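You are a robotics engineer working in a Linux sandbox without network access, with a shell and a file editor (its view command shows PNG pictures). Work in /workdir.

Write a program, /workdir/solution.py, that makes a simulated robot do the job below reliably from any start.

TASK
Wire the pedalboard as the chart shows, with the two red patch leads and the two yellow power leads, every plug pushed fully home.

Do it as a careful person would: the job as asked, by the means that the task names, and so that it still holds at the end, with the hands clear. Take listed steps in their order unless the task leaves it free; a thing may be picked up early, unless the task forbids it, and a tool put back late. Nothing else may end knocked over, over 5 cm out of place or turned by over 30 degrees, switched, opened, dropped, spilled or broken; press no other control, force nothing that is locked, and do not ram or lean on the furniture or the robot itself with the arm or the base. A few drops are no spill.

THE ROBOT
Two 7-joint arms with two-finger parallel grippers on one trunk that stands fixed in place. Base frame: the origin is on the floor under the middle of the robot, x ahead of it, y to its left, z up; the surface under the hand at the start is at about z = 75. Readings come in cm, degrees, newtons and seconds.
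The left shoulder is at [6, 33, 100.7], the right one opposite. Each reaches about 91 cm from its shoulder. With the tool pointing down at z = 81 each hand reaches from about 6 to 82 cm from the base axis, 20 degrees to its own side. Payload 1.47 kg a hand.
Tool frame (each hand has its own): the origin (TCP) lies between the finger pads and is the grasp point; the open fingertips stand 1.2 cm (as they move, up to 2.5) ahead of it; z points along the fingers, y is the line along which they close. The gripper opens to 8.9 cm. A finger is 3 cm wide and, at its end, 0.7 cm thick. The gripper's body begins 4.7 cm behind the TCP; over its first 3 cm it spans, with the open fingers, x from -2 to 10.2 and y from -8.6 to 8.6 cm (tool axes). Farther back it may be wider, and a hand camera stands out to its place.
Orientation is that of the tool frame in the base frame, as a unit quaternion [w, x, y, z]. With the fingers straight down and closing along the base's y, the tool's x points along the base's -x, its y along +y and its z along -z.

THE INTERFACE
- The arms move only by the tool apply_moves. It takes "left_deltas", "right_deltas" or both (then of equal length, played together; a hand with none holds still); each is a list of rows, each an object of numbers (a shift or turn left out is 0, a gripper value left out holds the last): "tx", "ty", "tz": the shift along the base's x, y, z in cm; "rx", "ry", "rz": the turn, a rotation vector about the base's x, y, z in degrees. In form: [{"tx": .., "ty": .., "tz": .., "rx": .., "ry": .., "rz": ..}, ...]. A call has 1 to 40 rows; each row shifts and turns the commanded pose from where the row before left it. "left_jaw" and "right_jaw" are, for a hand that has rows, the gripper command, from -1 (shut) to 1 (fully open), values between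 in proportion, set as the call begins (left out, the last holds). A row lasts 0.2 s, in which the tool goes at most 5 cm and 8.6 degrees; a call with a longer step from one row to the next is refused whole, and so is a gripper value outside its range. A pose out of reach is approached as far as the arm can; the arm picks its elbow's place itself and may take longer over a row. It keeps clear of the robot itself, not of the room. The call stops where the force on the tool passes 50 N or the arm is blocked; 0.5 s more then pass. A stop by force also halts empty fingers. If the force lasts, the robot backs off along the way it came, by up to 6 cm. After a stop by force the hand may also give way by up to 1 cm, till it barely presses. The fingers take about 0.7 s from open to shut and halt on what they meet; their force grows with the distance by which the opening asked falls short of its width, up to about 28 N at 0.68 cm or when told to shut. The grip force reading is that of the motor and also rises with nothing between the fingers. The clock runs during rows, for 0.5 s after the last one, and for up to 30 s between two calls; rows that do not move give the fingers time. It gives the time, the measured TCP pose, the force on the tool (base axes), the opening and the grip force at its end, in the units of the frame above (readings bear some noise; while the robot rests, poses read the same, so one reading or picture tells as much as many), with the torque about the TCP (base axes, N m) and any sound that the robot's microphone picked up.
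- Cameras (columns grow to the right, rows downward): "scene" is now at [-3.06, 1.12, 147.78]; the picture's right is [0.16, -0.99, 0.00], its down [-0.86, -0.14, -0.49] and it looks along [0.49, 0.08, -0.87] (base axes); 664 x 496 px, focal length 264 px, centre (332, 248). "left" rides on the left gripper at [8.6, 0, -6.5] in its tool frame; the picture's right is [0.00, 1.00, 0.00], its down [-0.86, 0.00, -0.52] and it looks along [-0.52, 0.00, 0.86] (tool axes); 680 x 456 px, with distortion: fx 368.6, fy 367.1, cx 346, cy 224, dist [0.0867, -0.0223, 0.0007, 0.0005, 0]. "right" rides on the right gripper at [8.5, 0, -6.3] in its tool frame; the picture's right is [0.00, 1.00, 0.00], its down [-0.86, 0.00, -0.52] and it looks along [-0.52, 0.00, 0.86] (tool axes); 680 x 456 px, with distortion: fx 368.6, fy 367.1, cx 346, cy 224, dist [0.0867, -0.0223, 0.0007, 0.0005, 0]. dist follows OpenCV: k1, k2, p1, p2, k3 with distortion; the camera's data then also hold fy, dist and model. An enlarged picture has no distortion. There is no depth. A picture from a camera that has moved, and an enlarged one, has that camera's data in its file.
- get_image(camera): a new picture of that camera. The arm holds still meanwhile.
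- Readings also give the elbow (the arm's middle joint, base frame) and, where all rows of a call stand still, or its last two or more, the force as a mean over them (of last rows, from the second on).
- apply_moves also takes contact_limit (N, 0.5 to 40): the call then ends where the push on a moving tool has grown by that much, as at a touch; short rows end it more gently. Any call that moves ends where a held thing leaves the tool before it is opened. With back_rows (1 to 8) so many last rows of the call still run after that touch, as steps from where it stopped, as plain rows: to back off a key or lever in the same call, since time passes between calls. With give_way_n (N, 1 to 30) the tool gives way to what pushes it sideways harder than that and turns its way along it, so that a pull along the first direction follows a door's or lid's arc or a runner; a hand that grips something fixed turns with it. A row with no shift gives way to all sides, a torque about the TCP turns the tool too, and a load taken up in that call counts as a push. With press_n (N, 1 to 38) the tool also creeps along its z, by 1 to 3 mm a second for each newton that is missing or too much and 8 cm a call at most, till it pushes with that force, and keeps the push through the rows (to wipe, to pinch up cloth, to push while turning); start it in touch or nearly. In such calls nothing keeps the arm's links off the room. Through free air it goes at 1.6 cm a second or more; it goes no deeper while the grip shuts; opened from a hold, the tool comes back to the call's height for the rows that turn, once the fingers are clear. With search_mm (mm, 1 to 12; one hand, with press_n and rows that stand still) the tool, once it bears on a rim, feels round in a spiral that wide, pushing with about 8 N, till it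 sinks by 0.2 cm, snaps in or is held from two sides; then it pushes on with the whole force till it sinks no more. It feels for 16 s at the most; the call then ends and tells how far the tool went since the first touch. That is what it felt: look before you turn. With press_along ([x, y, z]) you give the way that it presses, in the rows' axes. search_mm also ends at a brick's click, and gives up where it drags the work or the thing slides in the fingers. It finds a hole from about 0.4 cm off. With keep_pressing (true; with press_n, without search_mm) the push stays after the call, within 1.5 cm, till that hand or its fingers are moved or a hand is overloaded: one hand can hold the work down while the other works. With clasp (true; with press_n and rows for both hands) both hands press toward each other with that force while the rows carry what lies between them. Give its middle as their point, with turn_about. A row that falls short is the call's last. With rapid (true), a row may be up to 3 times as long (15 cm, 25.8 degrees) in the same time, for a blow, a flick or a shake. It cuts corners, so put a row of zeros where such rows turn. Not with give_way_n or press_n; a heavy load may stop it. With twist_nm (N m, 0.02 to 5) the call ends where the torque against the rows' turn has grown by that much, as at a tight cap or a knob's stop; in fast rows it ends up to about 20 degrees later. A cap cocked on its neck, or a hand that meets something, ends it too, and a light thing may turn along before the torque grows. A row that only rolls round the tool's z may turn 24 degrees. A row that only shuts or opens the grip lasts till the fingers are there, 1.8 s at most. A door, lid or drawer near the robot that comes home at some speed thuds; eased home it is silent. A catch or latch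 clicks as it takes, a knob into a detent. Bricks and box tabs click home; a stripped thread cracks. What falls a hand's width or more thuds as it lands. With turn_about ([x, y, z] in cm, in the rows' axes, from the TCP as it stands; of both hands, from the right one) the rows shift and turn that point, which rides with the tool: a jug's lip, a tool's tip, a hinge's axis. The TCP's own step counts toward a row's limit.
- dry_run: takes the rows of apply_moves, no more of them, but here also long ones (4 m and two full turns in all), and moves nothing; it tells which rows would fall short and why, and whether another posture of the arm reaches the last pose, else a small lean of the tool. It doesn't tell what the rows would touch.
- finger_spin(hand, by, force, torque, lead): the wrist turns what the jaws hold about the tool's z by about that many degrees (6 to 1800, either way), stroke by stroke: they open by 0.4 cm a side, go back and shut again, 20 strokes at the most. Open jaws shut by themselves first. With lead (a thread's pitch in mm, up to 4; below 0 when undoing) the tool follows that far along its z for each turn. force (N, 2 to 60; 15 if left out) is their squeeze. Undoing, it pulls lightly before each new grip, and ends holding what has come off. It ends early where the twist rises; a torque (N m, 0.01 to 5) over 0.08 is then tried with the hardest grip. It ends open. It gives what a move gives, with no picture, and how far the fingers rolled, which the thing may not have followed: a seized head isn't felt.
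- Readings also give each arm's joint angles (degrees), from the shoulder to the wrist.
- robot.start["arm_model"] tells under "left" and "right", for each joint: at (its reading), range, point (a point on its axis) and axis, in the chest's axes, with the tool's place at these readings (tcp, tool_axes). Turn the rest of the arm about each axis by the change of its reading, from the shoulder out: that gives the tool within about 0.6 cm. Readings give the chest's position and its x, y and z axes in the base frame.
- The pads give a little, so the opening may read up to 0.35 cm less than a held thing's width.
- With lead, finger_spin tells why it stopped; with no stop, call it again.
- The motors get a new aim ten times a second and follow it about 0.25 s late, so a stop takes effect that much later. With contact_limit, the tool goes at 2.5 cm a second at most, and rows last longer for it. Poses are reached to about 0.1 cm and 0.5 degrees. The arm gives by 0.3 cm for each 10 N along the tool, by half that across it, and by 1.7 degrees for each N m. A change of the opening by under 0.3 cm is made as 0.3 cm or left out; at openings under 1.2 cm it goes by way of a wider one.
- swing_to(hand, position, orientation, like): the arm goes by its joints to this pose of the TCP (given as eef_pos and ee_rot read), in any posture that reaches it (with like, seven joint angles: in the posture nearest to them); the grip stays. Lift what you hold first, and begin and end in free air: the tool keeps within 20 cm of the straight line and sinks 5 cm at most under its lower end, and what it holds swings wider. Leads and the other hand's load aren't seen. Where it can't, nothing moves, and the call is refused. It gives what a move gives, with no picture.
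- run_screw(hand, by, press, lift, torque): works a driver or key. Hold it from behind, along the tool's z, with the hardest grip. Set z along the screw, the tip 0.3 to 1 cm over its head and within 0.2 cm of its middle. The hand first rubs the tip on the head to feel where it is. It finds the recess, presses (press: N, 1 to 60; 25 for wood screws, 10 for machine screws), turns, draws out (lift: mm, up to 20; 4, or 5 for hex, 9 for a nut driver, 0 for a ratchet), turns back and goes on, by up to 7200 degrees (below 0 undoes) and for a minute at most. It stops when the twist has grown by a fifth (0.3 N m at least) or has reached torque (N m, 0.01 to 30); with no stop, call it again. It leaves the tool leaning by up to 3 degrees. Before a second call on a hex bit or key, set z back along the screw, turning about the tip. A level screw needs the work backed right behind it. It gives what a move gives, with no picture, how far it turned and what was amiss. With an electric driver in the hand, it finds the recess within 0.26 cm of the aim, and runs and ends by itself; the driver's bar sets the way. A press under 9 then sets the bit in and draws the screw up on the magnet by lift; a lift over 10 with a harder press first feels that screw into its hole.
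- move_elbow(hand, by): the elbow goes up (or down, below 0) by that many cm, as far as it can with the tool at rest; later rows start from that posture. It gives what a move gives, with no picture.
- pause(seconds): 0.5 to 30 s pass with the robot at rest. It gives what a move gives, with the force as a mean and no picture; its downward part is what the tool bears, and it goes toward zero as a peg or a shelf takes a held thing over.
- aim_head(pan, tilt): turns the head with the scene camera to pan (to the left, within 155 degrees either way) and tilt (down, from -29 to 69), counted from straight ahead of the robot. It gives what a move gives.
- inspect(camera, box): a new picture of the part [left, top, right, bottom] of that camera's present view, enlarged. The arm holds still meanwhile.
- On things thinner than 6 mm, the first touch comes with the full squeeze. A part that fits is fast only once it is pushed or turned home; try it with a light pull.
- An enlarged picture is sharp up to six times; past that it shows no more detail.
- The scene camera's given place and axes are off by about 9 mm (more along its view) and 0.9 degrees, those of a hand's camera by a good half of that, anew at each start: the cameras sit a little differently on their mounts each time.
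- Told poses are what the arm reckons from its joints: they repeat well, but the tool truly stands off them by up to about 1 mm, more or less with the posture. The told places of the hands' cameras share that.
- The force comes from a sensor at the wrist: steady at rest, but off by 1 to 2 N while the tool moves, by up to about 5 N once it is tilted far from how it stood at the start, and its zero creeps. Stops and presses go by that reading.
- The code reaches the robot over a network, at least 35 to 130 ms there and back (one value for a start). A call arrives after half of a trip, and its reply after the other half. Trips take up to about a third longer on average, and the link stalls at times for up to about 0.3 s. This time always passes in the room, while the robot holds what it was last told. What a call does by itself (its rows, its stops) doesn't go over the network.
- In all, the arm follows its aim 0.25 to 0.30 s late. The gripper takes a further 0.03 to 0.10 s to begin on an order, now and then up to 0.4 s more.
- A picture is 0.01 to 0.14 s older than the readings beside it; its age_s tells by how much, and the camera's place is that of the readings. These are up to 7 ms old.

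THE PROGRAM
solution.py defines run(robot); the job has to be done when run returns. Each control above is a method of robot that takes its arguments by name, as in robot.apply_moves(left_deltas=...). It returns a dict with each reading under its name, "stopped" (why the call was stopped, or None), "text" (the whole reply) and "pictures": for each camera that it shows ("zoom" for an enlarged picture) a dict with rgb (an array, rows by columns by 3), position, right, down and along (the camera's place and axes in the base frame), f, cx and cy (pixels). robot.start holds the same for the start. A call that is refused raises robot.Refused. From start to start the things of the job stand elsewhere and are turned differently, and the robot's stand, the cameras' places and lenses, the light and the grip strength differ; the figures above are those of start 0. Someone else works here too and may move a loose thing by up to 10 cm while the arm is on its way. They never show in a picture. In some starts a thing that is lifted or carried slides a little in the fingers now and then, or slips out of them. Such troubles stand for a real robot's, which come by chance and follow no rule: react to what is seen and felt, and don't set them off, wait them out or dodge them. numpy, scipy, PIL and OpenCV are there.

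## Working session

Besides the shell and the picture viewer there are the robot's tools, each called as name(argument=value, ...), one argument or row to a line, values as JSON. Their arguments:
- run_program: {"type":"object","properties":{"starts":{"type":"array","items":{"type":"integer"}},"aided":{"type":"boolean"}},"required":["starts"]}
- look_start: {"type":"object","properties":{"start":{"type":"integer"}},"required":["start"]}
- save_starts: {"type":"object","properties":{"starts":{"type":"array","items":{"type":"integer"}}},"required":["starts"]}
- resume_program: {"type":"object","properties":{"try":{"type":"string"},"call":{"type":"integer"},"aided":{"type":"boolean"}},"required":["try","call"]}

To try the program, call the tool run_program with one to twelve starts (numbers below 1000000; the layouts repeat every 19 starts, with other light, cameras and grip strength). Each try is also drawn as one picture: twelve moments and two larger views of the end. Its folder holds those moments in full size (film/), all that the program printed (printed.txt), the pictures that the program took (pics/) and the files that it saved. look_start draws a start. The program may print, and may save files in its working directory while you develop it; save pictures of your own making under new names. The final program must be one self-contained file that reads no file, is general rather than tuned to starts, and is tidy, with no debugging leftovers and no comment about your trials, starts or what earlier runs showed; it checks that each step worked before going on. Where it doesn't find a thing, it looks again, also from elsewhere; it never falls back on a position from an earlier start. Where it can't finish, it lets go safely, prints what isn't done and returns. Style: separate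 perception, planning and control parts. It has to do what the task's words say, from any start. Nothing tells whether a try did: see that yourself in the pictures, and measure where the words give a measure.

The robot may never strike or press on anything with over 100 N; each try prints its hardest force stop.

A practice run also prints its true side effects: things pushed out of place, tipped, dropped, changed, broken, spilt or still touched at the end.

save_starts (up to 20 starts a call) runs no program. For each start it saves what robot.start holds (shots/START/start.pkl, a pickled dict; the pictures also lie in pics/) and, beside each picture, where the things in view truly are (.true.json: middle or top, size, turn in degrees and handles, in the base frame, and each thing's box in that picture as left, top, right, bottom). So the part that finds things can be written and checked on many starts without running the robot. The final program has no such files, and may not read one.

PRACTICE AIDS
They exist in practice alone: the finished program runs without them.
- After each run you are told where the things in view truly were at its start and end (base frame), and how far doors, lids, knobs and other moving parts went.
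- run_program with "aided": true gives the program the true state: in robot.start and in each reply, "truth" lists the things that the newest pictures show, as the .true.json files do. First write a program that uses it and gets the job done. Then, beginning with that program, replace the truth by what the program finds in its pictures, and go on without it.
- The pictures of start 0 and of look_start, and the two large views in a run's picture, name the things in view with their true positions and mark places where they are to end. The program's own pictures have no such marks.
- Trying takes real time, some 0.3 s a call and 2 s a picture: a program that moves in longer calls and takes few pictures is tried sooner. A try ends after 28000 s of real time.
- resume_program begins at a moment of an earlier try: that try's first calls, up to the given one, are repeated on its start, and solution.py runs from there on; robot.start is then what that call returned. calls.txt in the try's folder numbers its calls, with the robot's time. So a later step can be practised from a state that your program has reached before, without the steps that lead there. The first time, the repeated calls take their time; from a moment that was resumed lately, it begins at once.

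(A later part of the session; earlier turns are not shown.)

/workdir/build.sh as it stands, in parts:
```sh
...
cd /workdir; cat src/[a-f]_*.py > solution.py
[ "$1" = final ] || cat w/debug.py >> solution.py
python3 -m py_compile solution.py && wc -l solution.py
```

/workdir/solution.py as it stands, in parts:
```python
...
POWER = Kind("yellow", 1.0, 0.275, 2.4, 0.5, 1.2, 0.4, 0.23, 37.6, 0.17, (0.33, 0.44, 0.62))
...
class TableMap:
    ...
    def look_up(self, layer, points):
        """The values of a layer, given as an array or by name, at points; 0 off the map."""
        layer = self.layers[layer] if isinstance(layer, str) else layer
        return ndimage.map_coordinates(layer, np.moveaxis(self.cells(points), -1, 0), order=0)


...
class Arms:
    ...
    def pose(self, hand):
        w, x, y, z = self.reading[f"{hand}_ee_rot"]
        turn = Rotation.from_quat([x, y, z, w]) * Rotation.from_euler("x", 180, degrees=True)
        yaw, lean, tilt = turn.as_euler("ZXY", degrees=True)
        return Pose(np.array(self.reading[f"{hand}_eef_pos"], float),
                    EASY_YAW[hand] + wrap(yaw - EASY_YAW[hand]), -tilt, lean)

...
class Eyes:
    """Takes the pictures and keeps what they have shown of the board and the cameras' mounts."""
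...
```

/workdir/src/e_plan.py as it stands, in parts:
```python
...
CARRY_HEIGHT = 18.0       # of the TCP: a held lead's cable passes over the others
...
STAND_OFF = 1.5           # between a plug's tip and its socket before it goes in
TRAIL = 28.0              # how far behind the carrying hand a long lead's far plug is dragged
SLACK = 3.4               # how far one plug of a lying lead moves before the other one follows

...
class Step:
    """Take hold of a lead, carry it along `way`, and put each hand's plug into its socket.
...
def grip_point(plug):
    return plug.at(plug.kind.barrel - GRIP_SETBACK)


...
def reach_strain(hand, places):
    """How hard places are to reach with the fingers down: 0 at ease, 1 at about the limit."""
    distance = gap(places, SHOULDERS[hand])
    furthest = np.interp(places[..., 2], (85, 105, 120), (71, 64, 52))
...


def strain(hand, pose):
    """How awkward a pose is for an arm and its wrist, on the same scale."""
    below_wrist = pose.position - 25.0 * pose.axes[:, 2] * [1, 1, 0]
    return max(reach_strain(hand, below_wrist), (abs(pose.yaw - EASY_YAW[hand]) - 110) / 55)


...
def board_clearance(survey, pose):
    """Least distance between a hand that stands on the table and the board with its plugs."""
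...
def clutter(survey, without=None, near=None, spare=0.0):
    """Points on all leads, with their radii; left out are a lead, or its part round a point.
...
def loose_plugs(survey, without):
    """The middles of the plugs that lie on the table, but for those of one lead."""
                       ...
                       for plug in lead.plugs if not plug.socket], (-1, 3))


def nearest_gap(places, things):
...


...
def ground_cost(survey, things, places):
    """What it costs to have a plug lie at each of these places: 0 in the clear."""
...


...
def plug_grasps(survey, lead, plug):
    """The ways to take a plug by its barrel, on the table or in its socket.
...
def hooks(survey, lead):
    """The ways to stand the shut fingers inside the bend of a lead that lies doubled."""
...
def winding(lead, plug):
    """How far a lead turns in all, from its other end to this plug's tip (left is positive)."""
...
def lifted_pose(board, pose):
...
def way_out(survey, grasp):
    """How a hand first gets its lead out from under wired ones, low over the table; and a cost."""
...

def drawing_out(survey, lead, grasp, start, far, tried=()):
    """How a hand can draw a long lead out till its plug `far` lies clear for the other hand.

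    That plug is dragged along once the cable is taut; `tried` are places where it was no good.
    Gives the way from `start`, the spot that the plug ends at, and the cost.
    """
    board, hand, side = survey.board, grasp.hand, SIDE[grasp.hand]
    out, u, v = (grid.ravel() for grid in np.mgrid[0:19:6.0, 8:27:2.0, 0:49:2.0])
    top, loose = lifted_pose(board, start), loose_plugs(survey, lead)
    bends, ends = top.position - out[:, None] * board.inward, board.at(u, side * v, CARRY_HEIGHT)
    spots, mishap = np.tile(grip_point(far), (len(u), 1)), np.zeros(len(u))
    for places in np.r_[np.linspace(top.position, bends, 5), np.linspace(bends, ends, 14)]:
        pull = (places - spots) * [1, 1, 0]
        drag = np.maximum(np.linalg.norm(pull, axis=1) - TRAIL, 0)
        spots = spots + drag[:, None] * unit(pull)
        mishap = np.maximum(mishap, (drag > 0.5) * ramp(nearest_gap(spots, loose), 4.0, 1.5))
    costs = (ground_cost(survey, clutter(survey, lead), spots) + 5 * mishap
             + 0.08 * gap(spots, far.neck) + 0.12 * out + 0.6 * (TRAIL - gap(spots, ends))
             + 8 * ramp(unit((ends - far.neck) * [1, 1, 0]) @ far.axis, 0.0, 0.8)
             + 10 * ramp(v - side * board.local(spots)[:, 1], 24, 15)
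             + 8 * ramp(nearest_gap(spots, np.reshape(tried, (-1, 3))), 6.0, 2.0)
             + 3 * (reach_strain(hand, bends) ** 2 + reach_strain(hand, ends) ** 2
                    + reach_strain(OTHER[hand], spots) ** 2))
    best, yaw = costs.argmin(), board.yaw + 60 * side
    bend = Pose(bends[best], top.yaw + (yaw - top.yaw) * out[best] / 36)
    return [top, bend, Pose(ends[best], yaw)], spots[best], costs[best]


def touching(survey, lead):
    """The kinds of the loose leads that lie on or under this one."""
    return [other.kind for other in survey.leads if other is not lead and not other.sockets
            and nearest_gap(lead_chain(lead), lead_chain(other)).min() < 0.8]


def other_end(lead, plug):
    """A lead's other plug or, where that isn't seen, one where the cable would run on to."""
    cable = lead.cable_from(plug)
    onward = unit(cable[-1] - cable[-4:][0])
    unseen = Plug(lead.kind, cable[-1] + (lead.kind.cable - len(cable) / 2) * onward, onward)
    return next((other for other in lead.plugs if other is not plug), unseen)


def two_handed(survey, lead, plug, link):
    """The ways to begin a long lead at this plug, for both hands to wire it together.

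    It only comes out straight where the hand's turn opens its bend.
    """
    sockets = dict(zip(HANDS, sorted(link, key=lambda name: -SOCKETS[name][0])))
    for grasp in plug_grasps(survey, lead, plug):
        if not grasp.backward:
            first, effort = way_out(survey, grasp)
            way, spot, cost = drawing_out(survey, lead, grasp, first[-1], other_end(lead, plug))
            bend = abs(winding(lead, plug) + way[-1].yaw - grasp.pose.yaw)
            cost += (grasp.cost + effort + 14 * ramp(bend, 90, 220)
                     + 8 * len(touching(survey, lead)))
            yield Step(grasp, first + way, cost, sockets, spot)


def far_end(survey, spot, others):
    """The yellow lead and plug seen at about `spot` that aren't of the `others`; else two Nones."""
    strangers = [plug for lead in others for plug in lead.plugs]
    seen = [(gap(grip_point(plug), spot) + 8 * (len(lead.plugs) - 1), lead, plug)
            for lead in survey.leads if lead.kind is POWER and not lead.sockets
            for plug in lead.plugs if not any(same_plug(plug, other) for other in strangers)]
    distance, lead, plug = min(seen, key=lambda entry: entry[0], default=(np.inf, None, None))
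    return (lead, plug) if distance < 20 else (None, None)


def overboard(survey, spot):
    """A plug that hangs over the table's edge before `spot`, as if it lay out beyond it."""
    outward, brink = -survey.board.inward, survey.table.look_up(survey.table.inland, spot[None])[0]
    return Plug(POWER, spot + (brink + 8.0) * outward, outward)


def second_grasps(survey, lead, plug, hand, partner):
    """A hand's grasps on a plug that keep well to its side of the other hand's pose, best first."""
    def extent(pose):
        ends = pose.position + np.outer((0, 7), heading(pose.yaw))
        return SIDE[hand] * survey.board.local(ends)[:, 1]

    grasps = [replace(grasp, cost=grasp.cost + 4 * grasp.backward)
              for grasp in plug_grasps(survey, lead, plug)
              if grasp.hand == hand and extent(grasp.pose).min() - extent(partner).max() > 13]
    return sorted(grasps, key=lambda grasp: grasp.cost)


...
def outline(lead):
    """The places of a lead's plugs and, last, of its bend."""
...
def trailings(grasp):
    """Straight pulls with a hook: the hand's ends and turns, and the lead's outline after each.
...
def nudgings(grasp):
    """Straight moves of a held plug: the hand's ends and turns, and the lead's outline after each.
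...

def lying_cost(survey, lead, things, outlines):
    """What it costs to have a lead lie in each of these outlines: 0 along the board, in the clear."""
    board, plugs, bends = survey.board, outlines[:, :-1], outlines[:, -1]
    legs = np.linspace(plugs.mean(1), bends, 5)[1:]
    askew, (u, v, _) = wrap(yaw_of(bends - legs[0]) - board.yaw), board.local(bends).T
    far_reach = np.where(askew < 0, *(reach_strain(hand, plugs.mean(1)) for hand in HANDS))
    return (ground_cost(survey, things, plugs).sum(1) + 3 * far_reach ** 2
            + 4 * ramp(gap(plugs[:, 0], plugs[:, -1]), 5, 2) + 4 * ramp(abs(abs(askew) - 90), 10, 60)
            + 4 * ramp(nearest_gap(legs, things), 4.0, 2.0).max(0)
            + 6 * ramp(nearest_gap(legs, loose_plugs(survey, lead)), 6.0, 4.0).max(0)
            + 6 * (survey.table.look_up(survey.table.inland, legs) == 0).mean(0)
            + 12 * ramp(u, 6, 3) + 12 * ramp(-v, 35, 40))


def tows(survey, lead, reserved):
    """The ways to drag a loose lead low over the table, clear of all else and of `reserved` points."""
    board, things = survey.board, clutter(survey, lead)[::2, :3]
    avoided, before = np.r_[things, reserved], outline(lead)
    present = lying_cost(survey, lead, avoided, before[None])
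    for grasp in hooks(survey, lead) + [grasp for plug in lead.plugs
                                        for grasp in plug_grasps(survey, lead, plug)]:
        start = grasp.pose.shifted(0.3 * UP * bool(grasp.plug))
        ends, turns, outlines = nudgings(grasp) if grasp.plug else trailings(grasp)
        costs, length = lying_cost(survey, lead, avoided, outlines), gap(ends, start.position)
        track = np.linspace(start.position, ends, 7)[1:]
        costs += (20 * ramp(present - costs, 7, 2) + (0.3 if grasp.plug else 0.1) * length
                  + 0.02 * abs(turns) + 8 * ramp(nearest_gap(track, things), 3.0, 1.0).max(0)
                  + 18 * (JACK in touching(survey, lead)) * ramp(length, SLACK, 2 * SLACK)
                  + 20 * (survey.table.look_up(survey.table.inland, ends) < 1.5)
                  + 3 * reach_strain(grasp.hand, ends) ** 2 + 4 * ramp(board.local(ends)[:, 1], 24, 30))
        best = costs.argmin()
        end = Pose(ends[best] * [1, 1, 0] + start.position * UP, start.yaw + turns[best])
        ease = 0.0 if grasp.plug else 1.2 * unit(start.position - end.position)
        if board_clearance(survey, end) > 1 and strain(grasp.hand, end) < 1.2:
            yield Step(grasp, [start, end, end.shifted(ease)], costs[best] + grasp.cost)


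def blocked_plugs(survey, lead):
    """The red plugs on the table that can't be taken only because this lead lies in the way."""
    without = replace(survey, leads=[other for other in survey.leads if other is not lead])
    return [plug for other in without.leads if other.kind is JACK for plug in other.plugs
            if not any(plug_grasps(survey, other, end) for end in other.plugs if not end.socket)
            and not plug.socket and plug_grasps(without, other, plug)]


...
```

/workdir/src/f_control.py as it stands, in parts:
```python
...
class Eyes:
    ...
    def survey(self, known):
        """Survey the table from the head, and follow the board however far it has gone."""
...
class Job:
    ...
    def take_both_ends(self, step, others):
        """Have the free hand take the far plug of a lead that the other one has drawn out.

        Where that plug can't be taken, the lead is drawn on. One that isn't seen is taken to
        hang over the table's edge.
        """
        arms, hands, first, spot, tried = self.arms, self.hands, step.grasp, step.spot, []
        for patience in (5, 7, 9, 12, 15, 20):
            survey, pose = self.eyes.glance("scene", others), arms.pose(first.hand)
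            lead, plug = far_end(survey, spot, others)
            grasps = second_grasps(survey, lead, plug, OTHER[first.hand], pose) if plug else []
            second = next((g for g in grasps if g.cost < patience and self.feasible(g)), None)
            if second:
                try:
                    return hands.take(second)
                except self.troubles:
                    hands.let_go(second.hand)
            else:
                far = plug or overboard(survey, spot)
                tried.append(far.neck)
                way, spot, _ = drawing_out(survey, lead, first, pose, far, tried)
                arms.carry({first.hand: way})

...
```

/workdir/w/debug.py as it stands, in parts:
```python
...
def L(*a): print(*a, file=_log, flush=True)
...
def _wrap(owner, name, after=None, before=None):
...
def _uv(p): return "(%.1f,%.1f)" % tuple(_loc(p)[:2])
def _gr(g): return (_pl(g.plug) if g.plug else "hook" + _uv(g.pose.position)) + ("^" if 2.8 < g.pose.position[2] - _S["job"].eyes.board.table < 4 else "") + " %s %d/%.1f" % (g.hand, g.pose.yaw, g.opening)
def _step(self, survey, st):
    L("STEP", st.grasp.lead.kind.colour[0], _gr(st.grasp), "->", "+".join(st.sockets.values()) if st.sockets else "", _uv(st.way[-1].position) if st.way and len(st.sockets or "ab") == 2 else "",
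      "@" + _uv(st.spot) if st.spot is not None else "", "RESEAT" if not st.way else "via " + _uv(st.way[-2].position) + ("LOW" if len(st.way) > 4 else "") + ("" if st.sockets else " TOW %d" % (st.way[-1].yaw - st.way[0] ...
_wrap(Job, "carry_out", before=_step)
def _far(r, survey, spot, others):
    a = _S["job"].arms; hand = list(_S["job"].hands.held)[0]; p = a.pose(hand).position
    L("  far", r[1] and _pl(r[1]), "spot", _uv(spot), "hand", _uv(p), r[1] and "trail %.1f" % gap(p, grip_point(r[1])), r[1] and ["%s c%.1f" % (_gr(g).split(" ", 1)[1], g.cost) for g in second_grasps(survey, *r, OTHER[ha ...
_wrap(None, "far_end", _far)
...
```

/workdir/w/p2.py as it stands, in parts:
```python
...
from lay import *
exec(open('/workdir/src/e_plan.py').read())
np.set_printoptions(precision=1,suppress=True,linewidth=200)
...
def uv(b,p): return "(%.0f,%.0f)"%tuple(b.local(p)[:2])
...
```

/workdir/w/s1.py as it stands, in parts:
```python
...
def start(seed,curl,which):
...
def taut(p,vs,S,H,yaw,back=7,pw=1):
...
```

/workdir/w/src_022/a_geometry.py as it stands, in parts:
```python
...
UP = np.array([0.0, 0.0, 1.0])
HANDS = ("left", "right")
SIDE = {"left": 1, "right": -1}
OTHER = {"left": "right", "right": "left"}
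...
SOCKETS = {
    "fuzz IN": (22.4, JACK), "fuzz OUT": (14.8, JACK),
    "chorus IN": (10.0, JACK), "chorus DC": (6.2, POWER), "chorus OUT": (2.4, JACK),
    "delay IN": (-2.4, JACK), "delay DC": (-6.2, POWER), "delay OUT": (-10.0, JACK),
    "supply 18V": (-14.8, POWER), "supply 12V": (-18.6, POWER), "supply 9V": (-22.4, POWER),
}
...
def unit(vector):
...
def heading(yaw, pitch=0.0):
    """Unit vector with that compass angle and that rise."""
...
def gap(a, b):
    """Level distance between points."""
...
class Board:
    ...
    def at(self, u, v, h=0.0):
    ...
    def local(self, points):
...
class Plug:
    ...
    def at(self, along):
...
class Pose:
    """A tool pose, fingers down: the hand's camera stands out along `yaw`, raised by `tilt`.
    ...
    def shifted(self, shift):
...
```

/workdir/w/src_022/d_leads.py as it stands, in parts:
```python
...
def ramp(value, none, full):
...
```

View /workdir/runs/027_start192/film.png

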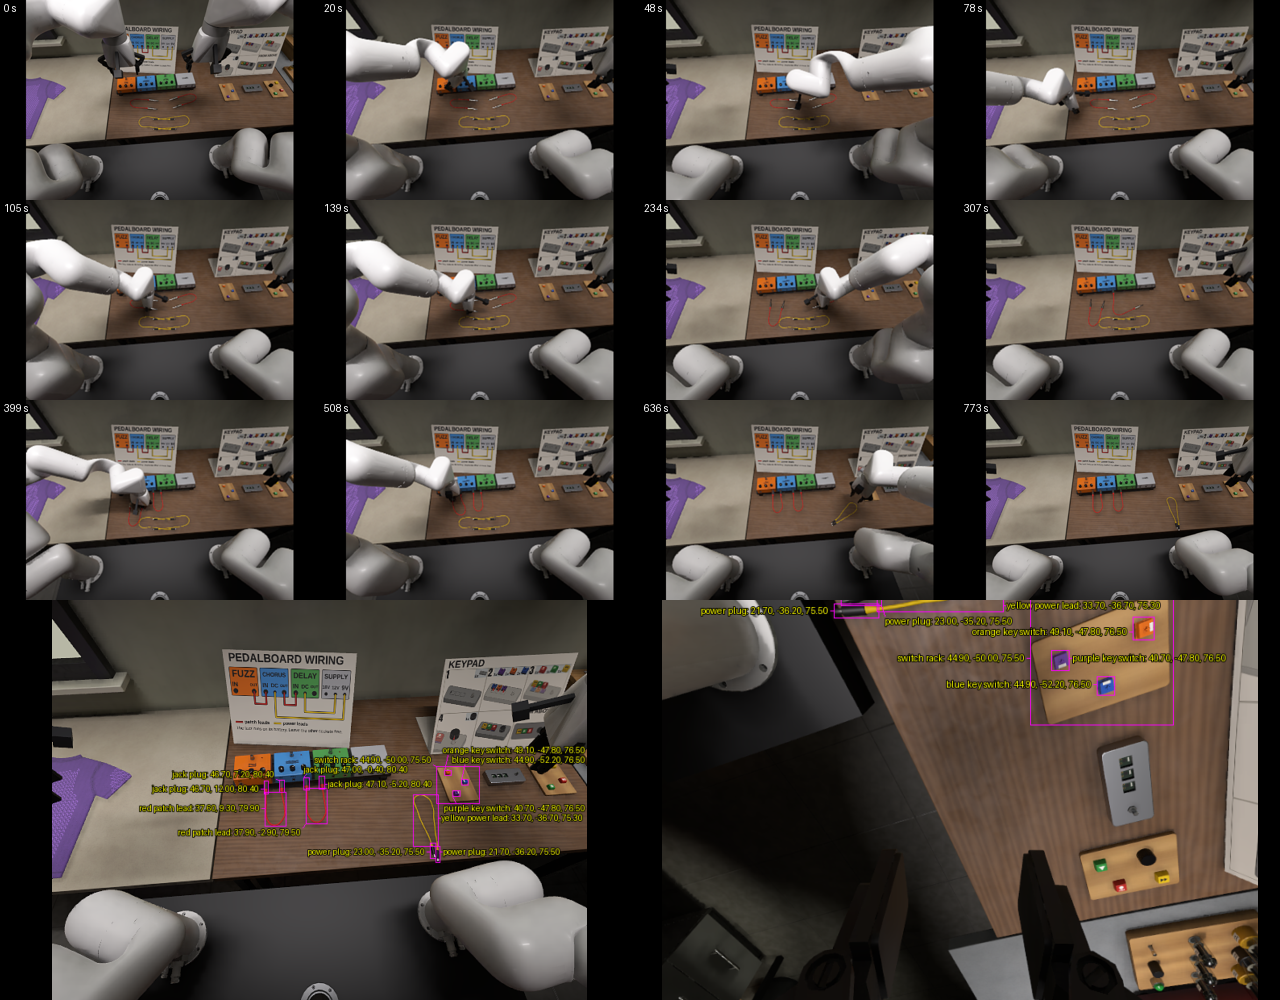

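```bash
cd /workdir; cp -r src w/src_027; grep -h -A3 "STEP y .*\^" runs/*/log.txt | grep -e STEP -e TROUBLE | cut -c1-150 | head -20; python3 - <<'E'
import re
p='src/e_plan.py'; s=open(p).read()
s=s.replace('''TRAIL = 28.0              # how far behind the carrying hand a long lead's far plug is dragged
''','''HANG_HEIGHT = 41.0        # of the TCP: a long lead hangs clear of the table
TRAIL = 28.0              # how far behind the carrying hand a long lead's far plug is dragged
STRETCH = 32.5            # the same where the held plug lies in line with the cable
''')
s=s.replace('''def strain(hand, pose):''','''def reach_cost(hand, places):
    effort = reach_strain(hand, places)
    return 3 * effort ** 2 + 25 * ramp(effort, 0.8, 1.1)


def strain(hand, pose):''')
a=s.index('def drawing_out('); b=s.index('def touching(')
s=s[:a]+'''def drawing_out(survey, lead, grasp, start):
    """How a hand can open a long lead that lies doubled, till its far plug lies clear.

    That plug is dragged along once the cable is taut. Gives the way from `start`, the spot that
    the plug ends at, and the cost.
    """
    board, hand, side = survey.board, grasp.hand, SIDE[grasp.hand]
    far = next(plug for plug in lead.plugs if plug is not grasp.plug)
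    out, u, v = (grid.ravel() for grid in np.mgrid[0:19:6.0, 8:27:2.0, 0:49:2.0])
    top, loose = lifted_pose(board, start), loose_plugs(survey, lead)
    bends, ends = top.position - out[:, None] * board.inward, board.at(u, side * v, CARRY_HEIGHT)
    spots, mishap = np.tile(grip_point(far), (len(u), 1)), np.zeros(len(u))
    for places in np.r_[np.linspace(top.position, bends, 5), np.linspace(bends, ends, 14)]:
        pull = (places - spots) * [1, 1, 0]
        drag = np.maximum(np.linalg.norm(pull, axis=1) - TRAIL, 0)
        spots = spots + drag[:, None] * unit(pull)
        mishap = np.maximum(mishap, (drag > 0.5) * ramp(nearest_gap(spots, loose), 4.0, 1.5))
    costs = (ground_cost(survey, clutter(survey, lead), spots) + 5 * mishap
             + 0.08 * gap(spots, far.neck) + 0.12 * out + 0.6 * (TRAIL - gap(spots, ends))
             + 8 * ramp(unit((ends - far.neck) * [1, 1, 0]) @ far.axis, -0.7, 0.0)
             + 10 * ramp(v - side * board.local(spots)[:, 1], 24, 15)
             + reach_cost(hand, bends) + reach_cost(hand, ends) + reach_cost(OTHER[hand], spots))
    best, yaw = costs.argmin(), board.yaw + 60 * side
    bend = Pose(bends[best], top.yaw + (yaw - top.yaw) * out[best] / 36)
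    unopened = abs(winding(lead, grasp.plug) + yaw - start.yaw)
    return ([top, bend, Pose(ends[best], yaw)], spots[best],
            costs[best] + 20 * ramp(unopened, 70, 130))


def hanging_out(survey, lead, hand, start, tried=()):
    """How a hand can hang a long lead up and lay it out straight, however it lay before.

    `tried` are spots where its far plug was no good. Gives the same as `drawing_out`.
    """
    board, things, yaw = survey.board, clutter(survey, lead), survey.board.yaw + 90 * SIDE[hand]
    spots, along = board.at(*(grid.ravel() for grid in np.mgrid[10:25.0, -34:27.0])), heading(yaw)
    tops = spots + 3.0 * along + HANG_HEIGHT * UP
    ends = spots + STRETCH * along + CARRY_HEIGHT * UP
    costs = (np.mean([ground_cost(survey, things, spots + on * along) for on in (-5, 0, 0, 5)], 0)
             + 0.08 * gap(tops, start.position)
             + 8 * ramp(nearest_gap(spots, np.reshape(tried, (-1, 3))), 6.0, 2.0)
             + reach_cost(hand, tops) + reach_cost(hand, ends) + reach_cost(OTHER[hand], spots))
    best, lifted = costs.argmin(), lifted_pose(board, start)
    top = Pose(tops[best], yaw)
    rising = lifted.shifted((top.position - lifted.position) * [0.3, 0.3, 0.65])
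    way = [lifted, rising, top, top.shifted(-7 * UP), Pose(ends[best], yaw)]
    return way, spots[best], costs[best]


'''+s[b:]
a=s.index('def other_end('); b=s.index('def far_end(')
s=s[:a]+'''def two_handed(survey, lead, plug, link):
    """The ways to begin a long lead at this plug, for both hands to wire it together.

    It ends up as a plain loop where the hand takes the end that curls toward its own side.
    """
    sockets = dict(zip(HANDS, sorted(link, key=lambda name: -SOCKETS[name][0])))
    turning = winding(lead, plug)
    doubled = len(lead.plugs) == 2 and not lead.sockets and 140 < abs(turning) < 220
    for grasp in plug_grasps(survey, lead, plug):
        if grasp.backward:
            continue
        first, effort = way_out(survey, grasp)
        effort += grasp.cost + 8 * len(touching(survey, lead))
        way, spot, cost = hanging_out(survey, lead, grasp.hand, first[-1])
        cost += 4 + 3 * (doubled and SIDE[grasp.hand] * turning > 0)
        yield Step(grasp, first + way, effort + cost, sockets, spot)
        if doubled:
            way, spot, cost = drawing_out(survey, lead, grasp, first[-1])
            yield Step(grasp, first + way, effort + cost, sockets, spot)


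'''+s[b:]
a=s.index('def overboard('); b=s.index('def second_grasps(')
s=s[:a]+s[b:]
open(p,'w').write(s)
p='src/f_control.py'; s=open(p).read()
s=s.replace('''        Where that plug can't be taken, the lead is drawn on. One that isn't seen is taken to
        hang over the table's edge.
''','''        Where that plug isn't seen or can't be taken, the lead is laid out anew.
''')
s=s.replace('''                far = plug or overboard(survey, spot)
                tried.append(far.neck)
                way, spot, _ = drawing_out(survey, lead, first, pose, far, tried)
''','''                tried.append(spot)
                way, spot, _ = hanging_out(survey, lead, first.hand, pose, tried)
''')
open(p,'w').write(s)
E
cat w/p2.py; cat w/roll.py | head -60
```

```text
STEP y (27.9,-19.5,-83)^ right -84/2.4 -> delay DC+supply 12V (20.0,-36.0) @(18.8,-8.0)  c4.6
  TROUBLE 305 the plug isn't where it was seen
STEP y (19.1,-6.1,-96)^ left -95/2.4 -> delay DC+supply 12V (10.0,36.0) @(19.1,9.5)  c8.3
STEP y (19.2,-6.1,-99)^ left -98/2.4 -> delay DC+supply 12V (10.0,36.0) @(19.1,9.5)  c8.3
STEP y (18.2,1.1,89)^ right 90/2.4 -> delay DC+supply 12V (16.0,-46.0) @(20.2,-18.3) via (18.2,1.7) c9.6
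  TROUBLE 225 stopped in row 5 (right hand): the held thing left the tool; the commanded pose is now the measured one
STEP y (16.7,-17.9,-12)^ right -11/2.1 -> chorus DC+supply 9V (22.0,-44.0) @(30.7,-17.4) via (16.1,-18.1) c13.4
STEP y (11.3,-10.4,58)^ right 60/2.4 -> delay DC+supply 12V (24.0,-40.0) @(11.4,-15.0) via (11.0,-9.9) c6.5
import sys,time; sys.path.insert(0,'/workdir/w')
from lay import *
exec(open('/workdir/src/e_plan.py').read())
np.set_printoptions(precision=1,suppress=True,linewidth=200)
LINKS=[('fuzz OUT','chorus IN'),('chorus OUT','delay IN'),('chorus DC','supply 9V'),('delay DC','supply 12V')]
def pl(b,p): return p.socket or "(%.0f,%.0f,%d)" % (*b.local(p.neck)[:2], wrap(yaw_of(p.axis) - b.yaw))
def uv(b,p): return "(%.0f,%.0f)"%tuple(b.local(p)[:2])
def show(b,st):
    g=st.grasp;w=(pl(b,g.plug) if g.plug else 'hook'+uv(b,g.pose.position))+('^' if 2.8<g.pose.position[2]-b.table<4 else '')
    to='+'.join(st.sockets.values()) if st.sockets else uv(b,st.way[-1].position)
    if not st.sockets: to="TOW"+uv(b,st.way[-2].position)+"t%d"%(st.way[-1].yaw-st.way[0].yaw)
    if st.sockets and len(st.sockets)==2: to=to[:5]+('L' if len(st.way)>4 else '')+uv(b,st.way[-2].position)+uv(b,st.way[-1].position)
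    return f"{g.lead.kind.colour[0]}{w}>{to}{' @'+uv(b,st.spot) if st.spot is not None else ''} {g.hand[0]}{g.pose.yaw:.0f}/{g.opening:.1f} c{st.cost:.1f}"
def loads(f):
    d=pickle.load(open(f,'rb'))
    for p in d['pics']: p['rgb']=cv2.imdecode(p['rgb'],1)
    b=Board(*d['board']);K={'red':JACK,'yellow':POWER}
    known=[Lead(K[l[0][0]],[Plug(K[c],n,a,s) for c,n,a,s in l],None) for l in d['known'] if l]
    return [View(p,d['mount']) for p in d['pics']],b,known,d
def distinct(b,steps,n):
    out=[];seen=set()
    for x in steps:
        k=show(b,x).rsplit(' ',2)[0]
        if k not in seen: seen.add(k);out.append(show(b,x))
        if len(out)==n: break
    return ' | '.join(out)
if __name__=='__main__':
  for f in sys.argv[1:] or range(19):
    if str(f).isdigit(): V,b=layout(int(f));known=[]
    else: V,b,known,d=loads(f)
    t0=time.time();s=survey_table(V,b,known);t1=time.time()
    st=next_steps(s,LINKS,[],[])
    print(str(f)[-20:],'%.1f %.1f'%(t1-t0,time.time()-t1),distinct(b,st,3))
# the order of steps that the planner picks when each step comes out as predicted
import sys; sys.path.insert(0,'/workdir/w')
from p2 import *
def wired(s,kind,link):
    b=s.board;(v0,_),(v1,_)=SOCKETS[link[0]],SOCKETS[link[1]];r=abs(v0-v1)/2;u0=kind.barrel+kind.boot
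    leg=max((kind.cable-np.pi*r)/2,0);ru=r if leg else 11.5;a=np.linspace(0,np.pi,int(2*(kind.cable-2*leg)));t=np.arange(0,leg,.5)
    u=np.r_[u0+t,u0+leg+ru*np.sin(a),u0+t[::-1]];v=np.r_[v0+0*t,(v0+v1)/2+(v0-v1)/2*np.cos(a),v1+0*t];h=5.4-(u-u0)*(.17 if kind is JACK else .4)
    P=s.view.onto(b.at(u,v,np.maximum(h,.2)),b.table+.45);plugs=[plug_in_socket(b,n) for n in link]
    return Lead(kind,plugs,raised_cable(P,plugs,s.view,b))
def towed(st):
    g=st.grasp;l=g.lead;ends,turns,out=nudgings(g) if g.plug else trailings(g);k=(gap(ends,st.way[1].position)+abs(turns-(st.way[1].yaw-st.way[0].yaw))).argmin()
    o=outline(l);T=turns[k:k+1]/(2 if g.plug else 1);c=lambda P:carried(P,o[-1],out[k,-1][None],T)[0]
    fix=out[k,:-1]-c(o[:-1]);w=np.linspace(1,-1,len(l.cable))[:,None]
    return Lead(l.kind,[Plug(p.kind,c(p.neck[None])[0]+f,heading(yaw_of(p.axis)+T[0])) for p,f in zip(l.plugs,fix)],c(l.cable)+np.maximum(w,0)*fix[0]+np.maximum(-w,0)*fix[-1])
for n in map(int,sys.argv[1:]) if sys.argv[1:] else range(19):
    V,b=layout(n);s=survey_table(V,b,[]);out=[];taken=[]
    s.leads=[l for l in s.leads if not l.sockets];s.proud={}
    for _ in range(8):
        if not open_links(s,LINKS): break
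        st=next_steps(s,LINKS,[],taken)[0];l=st.grasp.lead;taken.append(st)
        if st.sockets:
            link=next(k for k in LINKS if set(st.sockets.values())<=set(k));new=wired(s,l.kind,link);s.proud.update({x:0 for x in link})
            out.append(['R1','R2','Y2','Y1'][LINKS.index(link)]+show(b,st).split('>')[0][1:]+('@%.0f'%b.local(st.spot)[1])+st.grasp.hand[0]+('L' if l.kind is POWER and len(st.way)>4 else '')+' c%.0f'%st.cost)
        else: new=towed(st);out.append(re.sub(r' [lr]-?\d+/\S+','',show(b,st)) if (re:=__import__('re')) else 0)
        s.leads=[x for x in s.leads if x is not l]+[new]
    print(n,' | '.join(out),flush=True)
```

```bash
cd /workdir; python3 - <<'E'
p='src/e_plan.py'; s=open(p).read()
a=s.index('def lying_cost('); b=s.index('def blocked_plugs(')
s=s[:a]+'''def lying_cost(survey, lead, things, outlines):
    """What it costs to have a lead lie in each of these outlines: 0 in the clear."""
    table, plugs, bends = survey.table, outlines[:, :-1], outlines[:, -1]
    legs, (u, v, _) = np.linspace(plugs.mean(1), bends, 5)[1:], survey.board.local(bends).T
    return (ground_cost(survey, things, plugs).sum(1)
            + 4 * ramp(gap(plugs[:, 0], plugs[:, -1]), 4, 2)
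            + 4 * ramp(nearest_gap(legs, things), 4.0, 2.0).max(0)
            + 6 * ramp(nearest_gap(legs, loose_plugs(survey, lead)), 6.0, 4.0).max(0)
            + 12 * ramp(u, 6, 3) + 12 * ramp(-v, 35, 40))


def fall_risk(survey, outlines):
    """What it costs that a towed lead, which may stray from its outline, could go over the edge."""
    brink = survey.table.look_up(survey.table.inland, outlines)
    return 15 * ramp(brink[:, :-1], 7, 3).max(1) + 10 * ramp(brink[:, -1], 6, 1)


def tows(survey, lead, reserved):
    """The ways to drag a loose lead low over the table, clear of all else and of `reserved` points."""
    board, things = survey.board, clutter(survey, lead)[::2, :3]
    avoided, before = np.r_[things, reserved], outline(lead)[None]
    present = lying_cost(survey, lead, avoided, before)
    for grasp in hooks(survey, lead) + [grasp for plug in lead.plugs
                                        for grasp in plug_grasps(survey, lead, plug)]:
        start = grasp.pose.shifted(0.3 * UP * bool(grasp.plug))
        ends, turns, outlines = nudgings(grasp) if grasp.plug else trailings(grasp)
        costs, length = lying_cost(survey, lead, avoided, outlines), gap(ends, start.position)
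        track, dragged = np.linspace(start.position, ends, 7)[1:], ramp(length, SLACK, 2 * SLACK)
        costs += (20 * ramp(present - costs, 7, 2) + (0.3 if grasp.plug else 0.1) * length
                  + 0.02 * abs(turns) + 8 * ramp(nearest_gap(track, things), 3.0, 1.0).max(0)
                  + dragged * (18 * len(touching(survey, lead)) + fall_risk(survey, outlines))
                  + 20 * (survey.table.look_up(survey.table.inland, ends) < 3)
                  + reach_cost(grasp.hand, ends) + 4 * ramp(board.local(ends)[:, 1], 24, 30))
        best = costs.argmin()
        end = Pose(ends[best] * [1, 1, 0] + start.position * UP, start.yaw + turns[best])
        eased = end.shifted(1.5 * unit(start.position - end.position))
        way = [start, end] if grasp.plug else [start, end, eased, eased.shifted(6 * UP)]
        if board_clearance(survey, end) > 1 and strain(grasp.hand, end) < 1.2:
            yield Step(grasp, way, costs[best] + grasp.cost)


'''+s[b:]
s=s.replace("    table, plugs, bends = survey.table, outlines[:, :-1], outlines[:, -1]\n","    plugs, bends = outlines[:, :-1], outlines[:, -1]\n")
open(p,'w').write(s)
p='w/debug.py'; s=open(p).read()
a=s.index('def _step('); b=s.index('_wrap(Job, "carry_out"')
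s=s[:a]+'''def _step(self, survey, st):
    two = st.sockets and len(st.sockets) == 2; b = survey.board
    hang = two and max(p.position[2] for p in st.way) > 110
    L("STEP", st.grasp.lead.kind.colour[0], _gr(st.grasp), "->", "+".join(st.sockets.values()) if st.sockets else "TOW " + _uv(st.way[1].position) + " %d" % (st.way[1].yaw - st.way[0].yaw),
      ("HANG" if hang else "DRAW") + ("LOW" if len(st.way) > (6 if hang else 4) else "") + _uv(st.way[-1].position) + " w%d" % winding(st.grasp.lead, st.grasp.plug) if two else "",
      "@" + _uv(st.spot) if st.spot is not None else "", "RESEAT" if not st.way else "", "c%.1f" % st.cost)
'''+s[b:]
open(p,'w').write(s)
p='w/p2.py'; s=open(p).read()
s=s.replace('''to="TOW"+uv(b,st.way[-2].position)+"t%d"%(st.way[-1].yaw-st.way[0].yaw)''','''to="TOW"+uv(b,st.way[1].position)+"t%d"%(st.way[1].yaw-st.way[0].yaw)''')
s=s.replace('''to=to[:5]+('L' if len(st.way)>4 else '')+uv(b,st.way[-2].position)+uv(b,st.way[-1].position)''','''to=to[:5]+how(st)+uv(b,st.way[-1].position)''')
s=s.replace('def show(b,st):','''def how(st):
    hang=max(p.position[2] for p in st.way)>110
    return ('H' if hang else 'N')+('L' if len(st.way)>(6 if hang else 4) else '')
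def show(b,st):''')
open(p,'w').write(s)
p='w/roll.py'; s=open(p).read()
s=s.replace("('L' if l.kind is POWER and len(st.way)>4 else '')","(how(st) if l.kind is POWER else '')")
open(p,'w').write(s)
E
cat > w/exp_hang.py <<'E'
# experiment: yellows only, always hung
_rc = Eyes.read_chart
Eyes.read_chart = lambda self: [k for k in _rc(self) if SOCKETS[k[0]][1] is POWER]
burial_cost = lambda *a: 0
clearing_steps = lambda *a: []
_th = two_handed
def two_handed(survey, lead, plug, link):
    odd = int(_S["job"].arms.robot.start["left_eef_pos"][0] * 100) % 2
    for st in _th(survey, lead, plug, link):
        if max(p.position[2] for p in st.way) > 110:
            yield replace(st, cost=st.cost - 9 * odd * (SIDE[st.grasp.hand] * winding(lead, plug) > 0))
MOST_STEPS = 4
E
./build.sh; cat w/exp_hang.py >> solution.py; R=runs/027_start; python3 w/p2.py ${R}198/sv04.pkl ${R}202/sv09.pkl ${R}203/sv07.pkl ${R}195/sv10.pkl ${R}192/sv08.pkl ${R}206/sv07.pkl ${R}206/sv12.pkl ${R}191/sv09.pkl ${R}202/sv11.pkl
```

```text
2140 solution.py
27_start198/sv04.pkl 1.7 1.8 y(16,-8,66)>delayH(13,-49) @(13,-16) r68/2.4 c8.1 | y(16,-8,66)>delayH(13,20) @(13,-13) l68/2.4 c8.1 | y(23,-9,141)>delayH(13,-50) @(13,-17) r143/2.4 c8.3
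27_start202/sv09.pkl 1.8 0.6 y(12,-12,81)>delayH(19,-46) @(19,-14) r83/2.4 c4.8 | y(12,-12,81)>delayH(20,24) @(20,-8) l83/2.4 c5.5 | y(12,-12,81)>TOW(15,-11)t-40 l-97/2.4 c7.7
27_start203/sv07.pkl 1.9 1.5 y(16,-11,124)>delayH(22,-37) @(22,-4) r126/2.4 c4.6 | y(8,-26,7)>TOW(9,-21)t0 r189/2.4 c9.7 | y(16,-11,124)>delayH(22,36) @(22,4) l126/2.4 c10.1
27_start195/sv10.pkl 1.7 0.6 y(11,-9,82)>delayH(13,-42) @(13,-10) r81/2.4 c4.7 | y(11,-9,82)>delayH(17,25) @(17,-7) l81/2.4 c6.7 | y(11,-9,82)>choruH(13,-42) @(13,-10) r81/2.4 c11.1
27_start192/sv08.pkl 1.7 2.0 y(19,-6,-95)^>choruN(10,36) @(19,10) l-95/2.4 c19.9 | y(18,1,89)^>delayN(16,-46) @(20,-18) r91/2.4 c21.5 | y(25,-6,-95)^>choruH(12,-46) @(12,-13) r-94/2.4 c21.7
27_start206/sv07.pkl 1.7 1.2 yhook(16,-20)>TOW(19,-31)t10 r53/0.0 c10.4 | y(18,15,-92)>TOW(13,22)t0 l-94/2.4 c15.4 | y(24,15,-92)>TOW(19,22)t40 l-95/2.4 c16.7
27_start206/sv12.pkl 1.9 0.7 y(11,-22,60)>choruH(22,-34) @(22,-2) r59/2.1 c8.1 | y(13,-21,52)>choruH(22,-34) @(22,-2) r50/2.1 c10.9 | y(13,-21,52)>choruH(22,38) @(22,5) l50/2.1 c12.3
27_start191/sv09.pkl 1.9 0.7 y(21,7,176)>choruHL(23,-23) @(23,10) r175/2.4 c8.8 | y(21,7,176)>choruHL(23,38) @(23,5) l-185/2.4 c9.1 | y(18,7,-135)^>choruHL(22,39) @(22,6) l-136/1.8 c15.5
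27_start202/sv11.pkl 1.5 0.1 yhook(23,33)>TOW(21,38)t-13 l-48/0.0 c36.3
```

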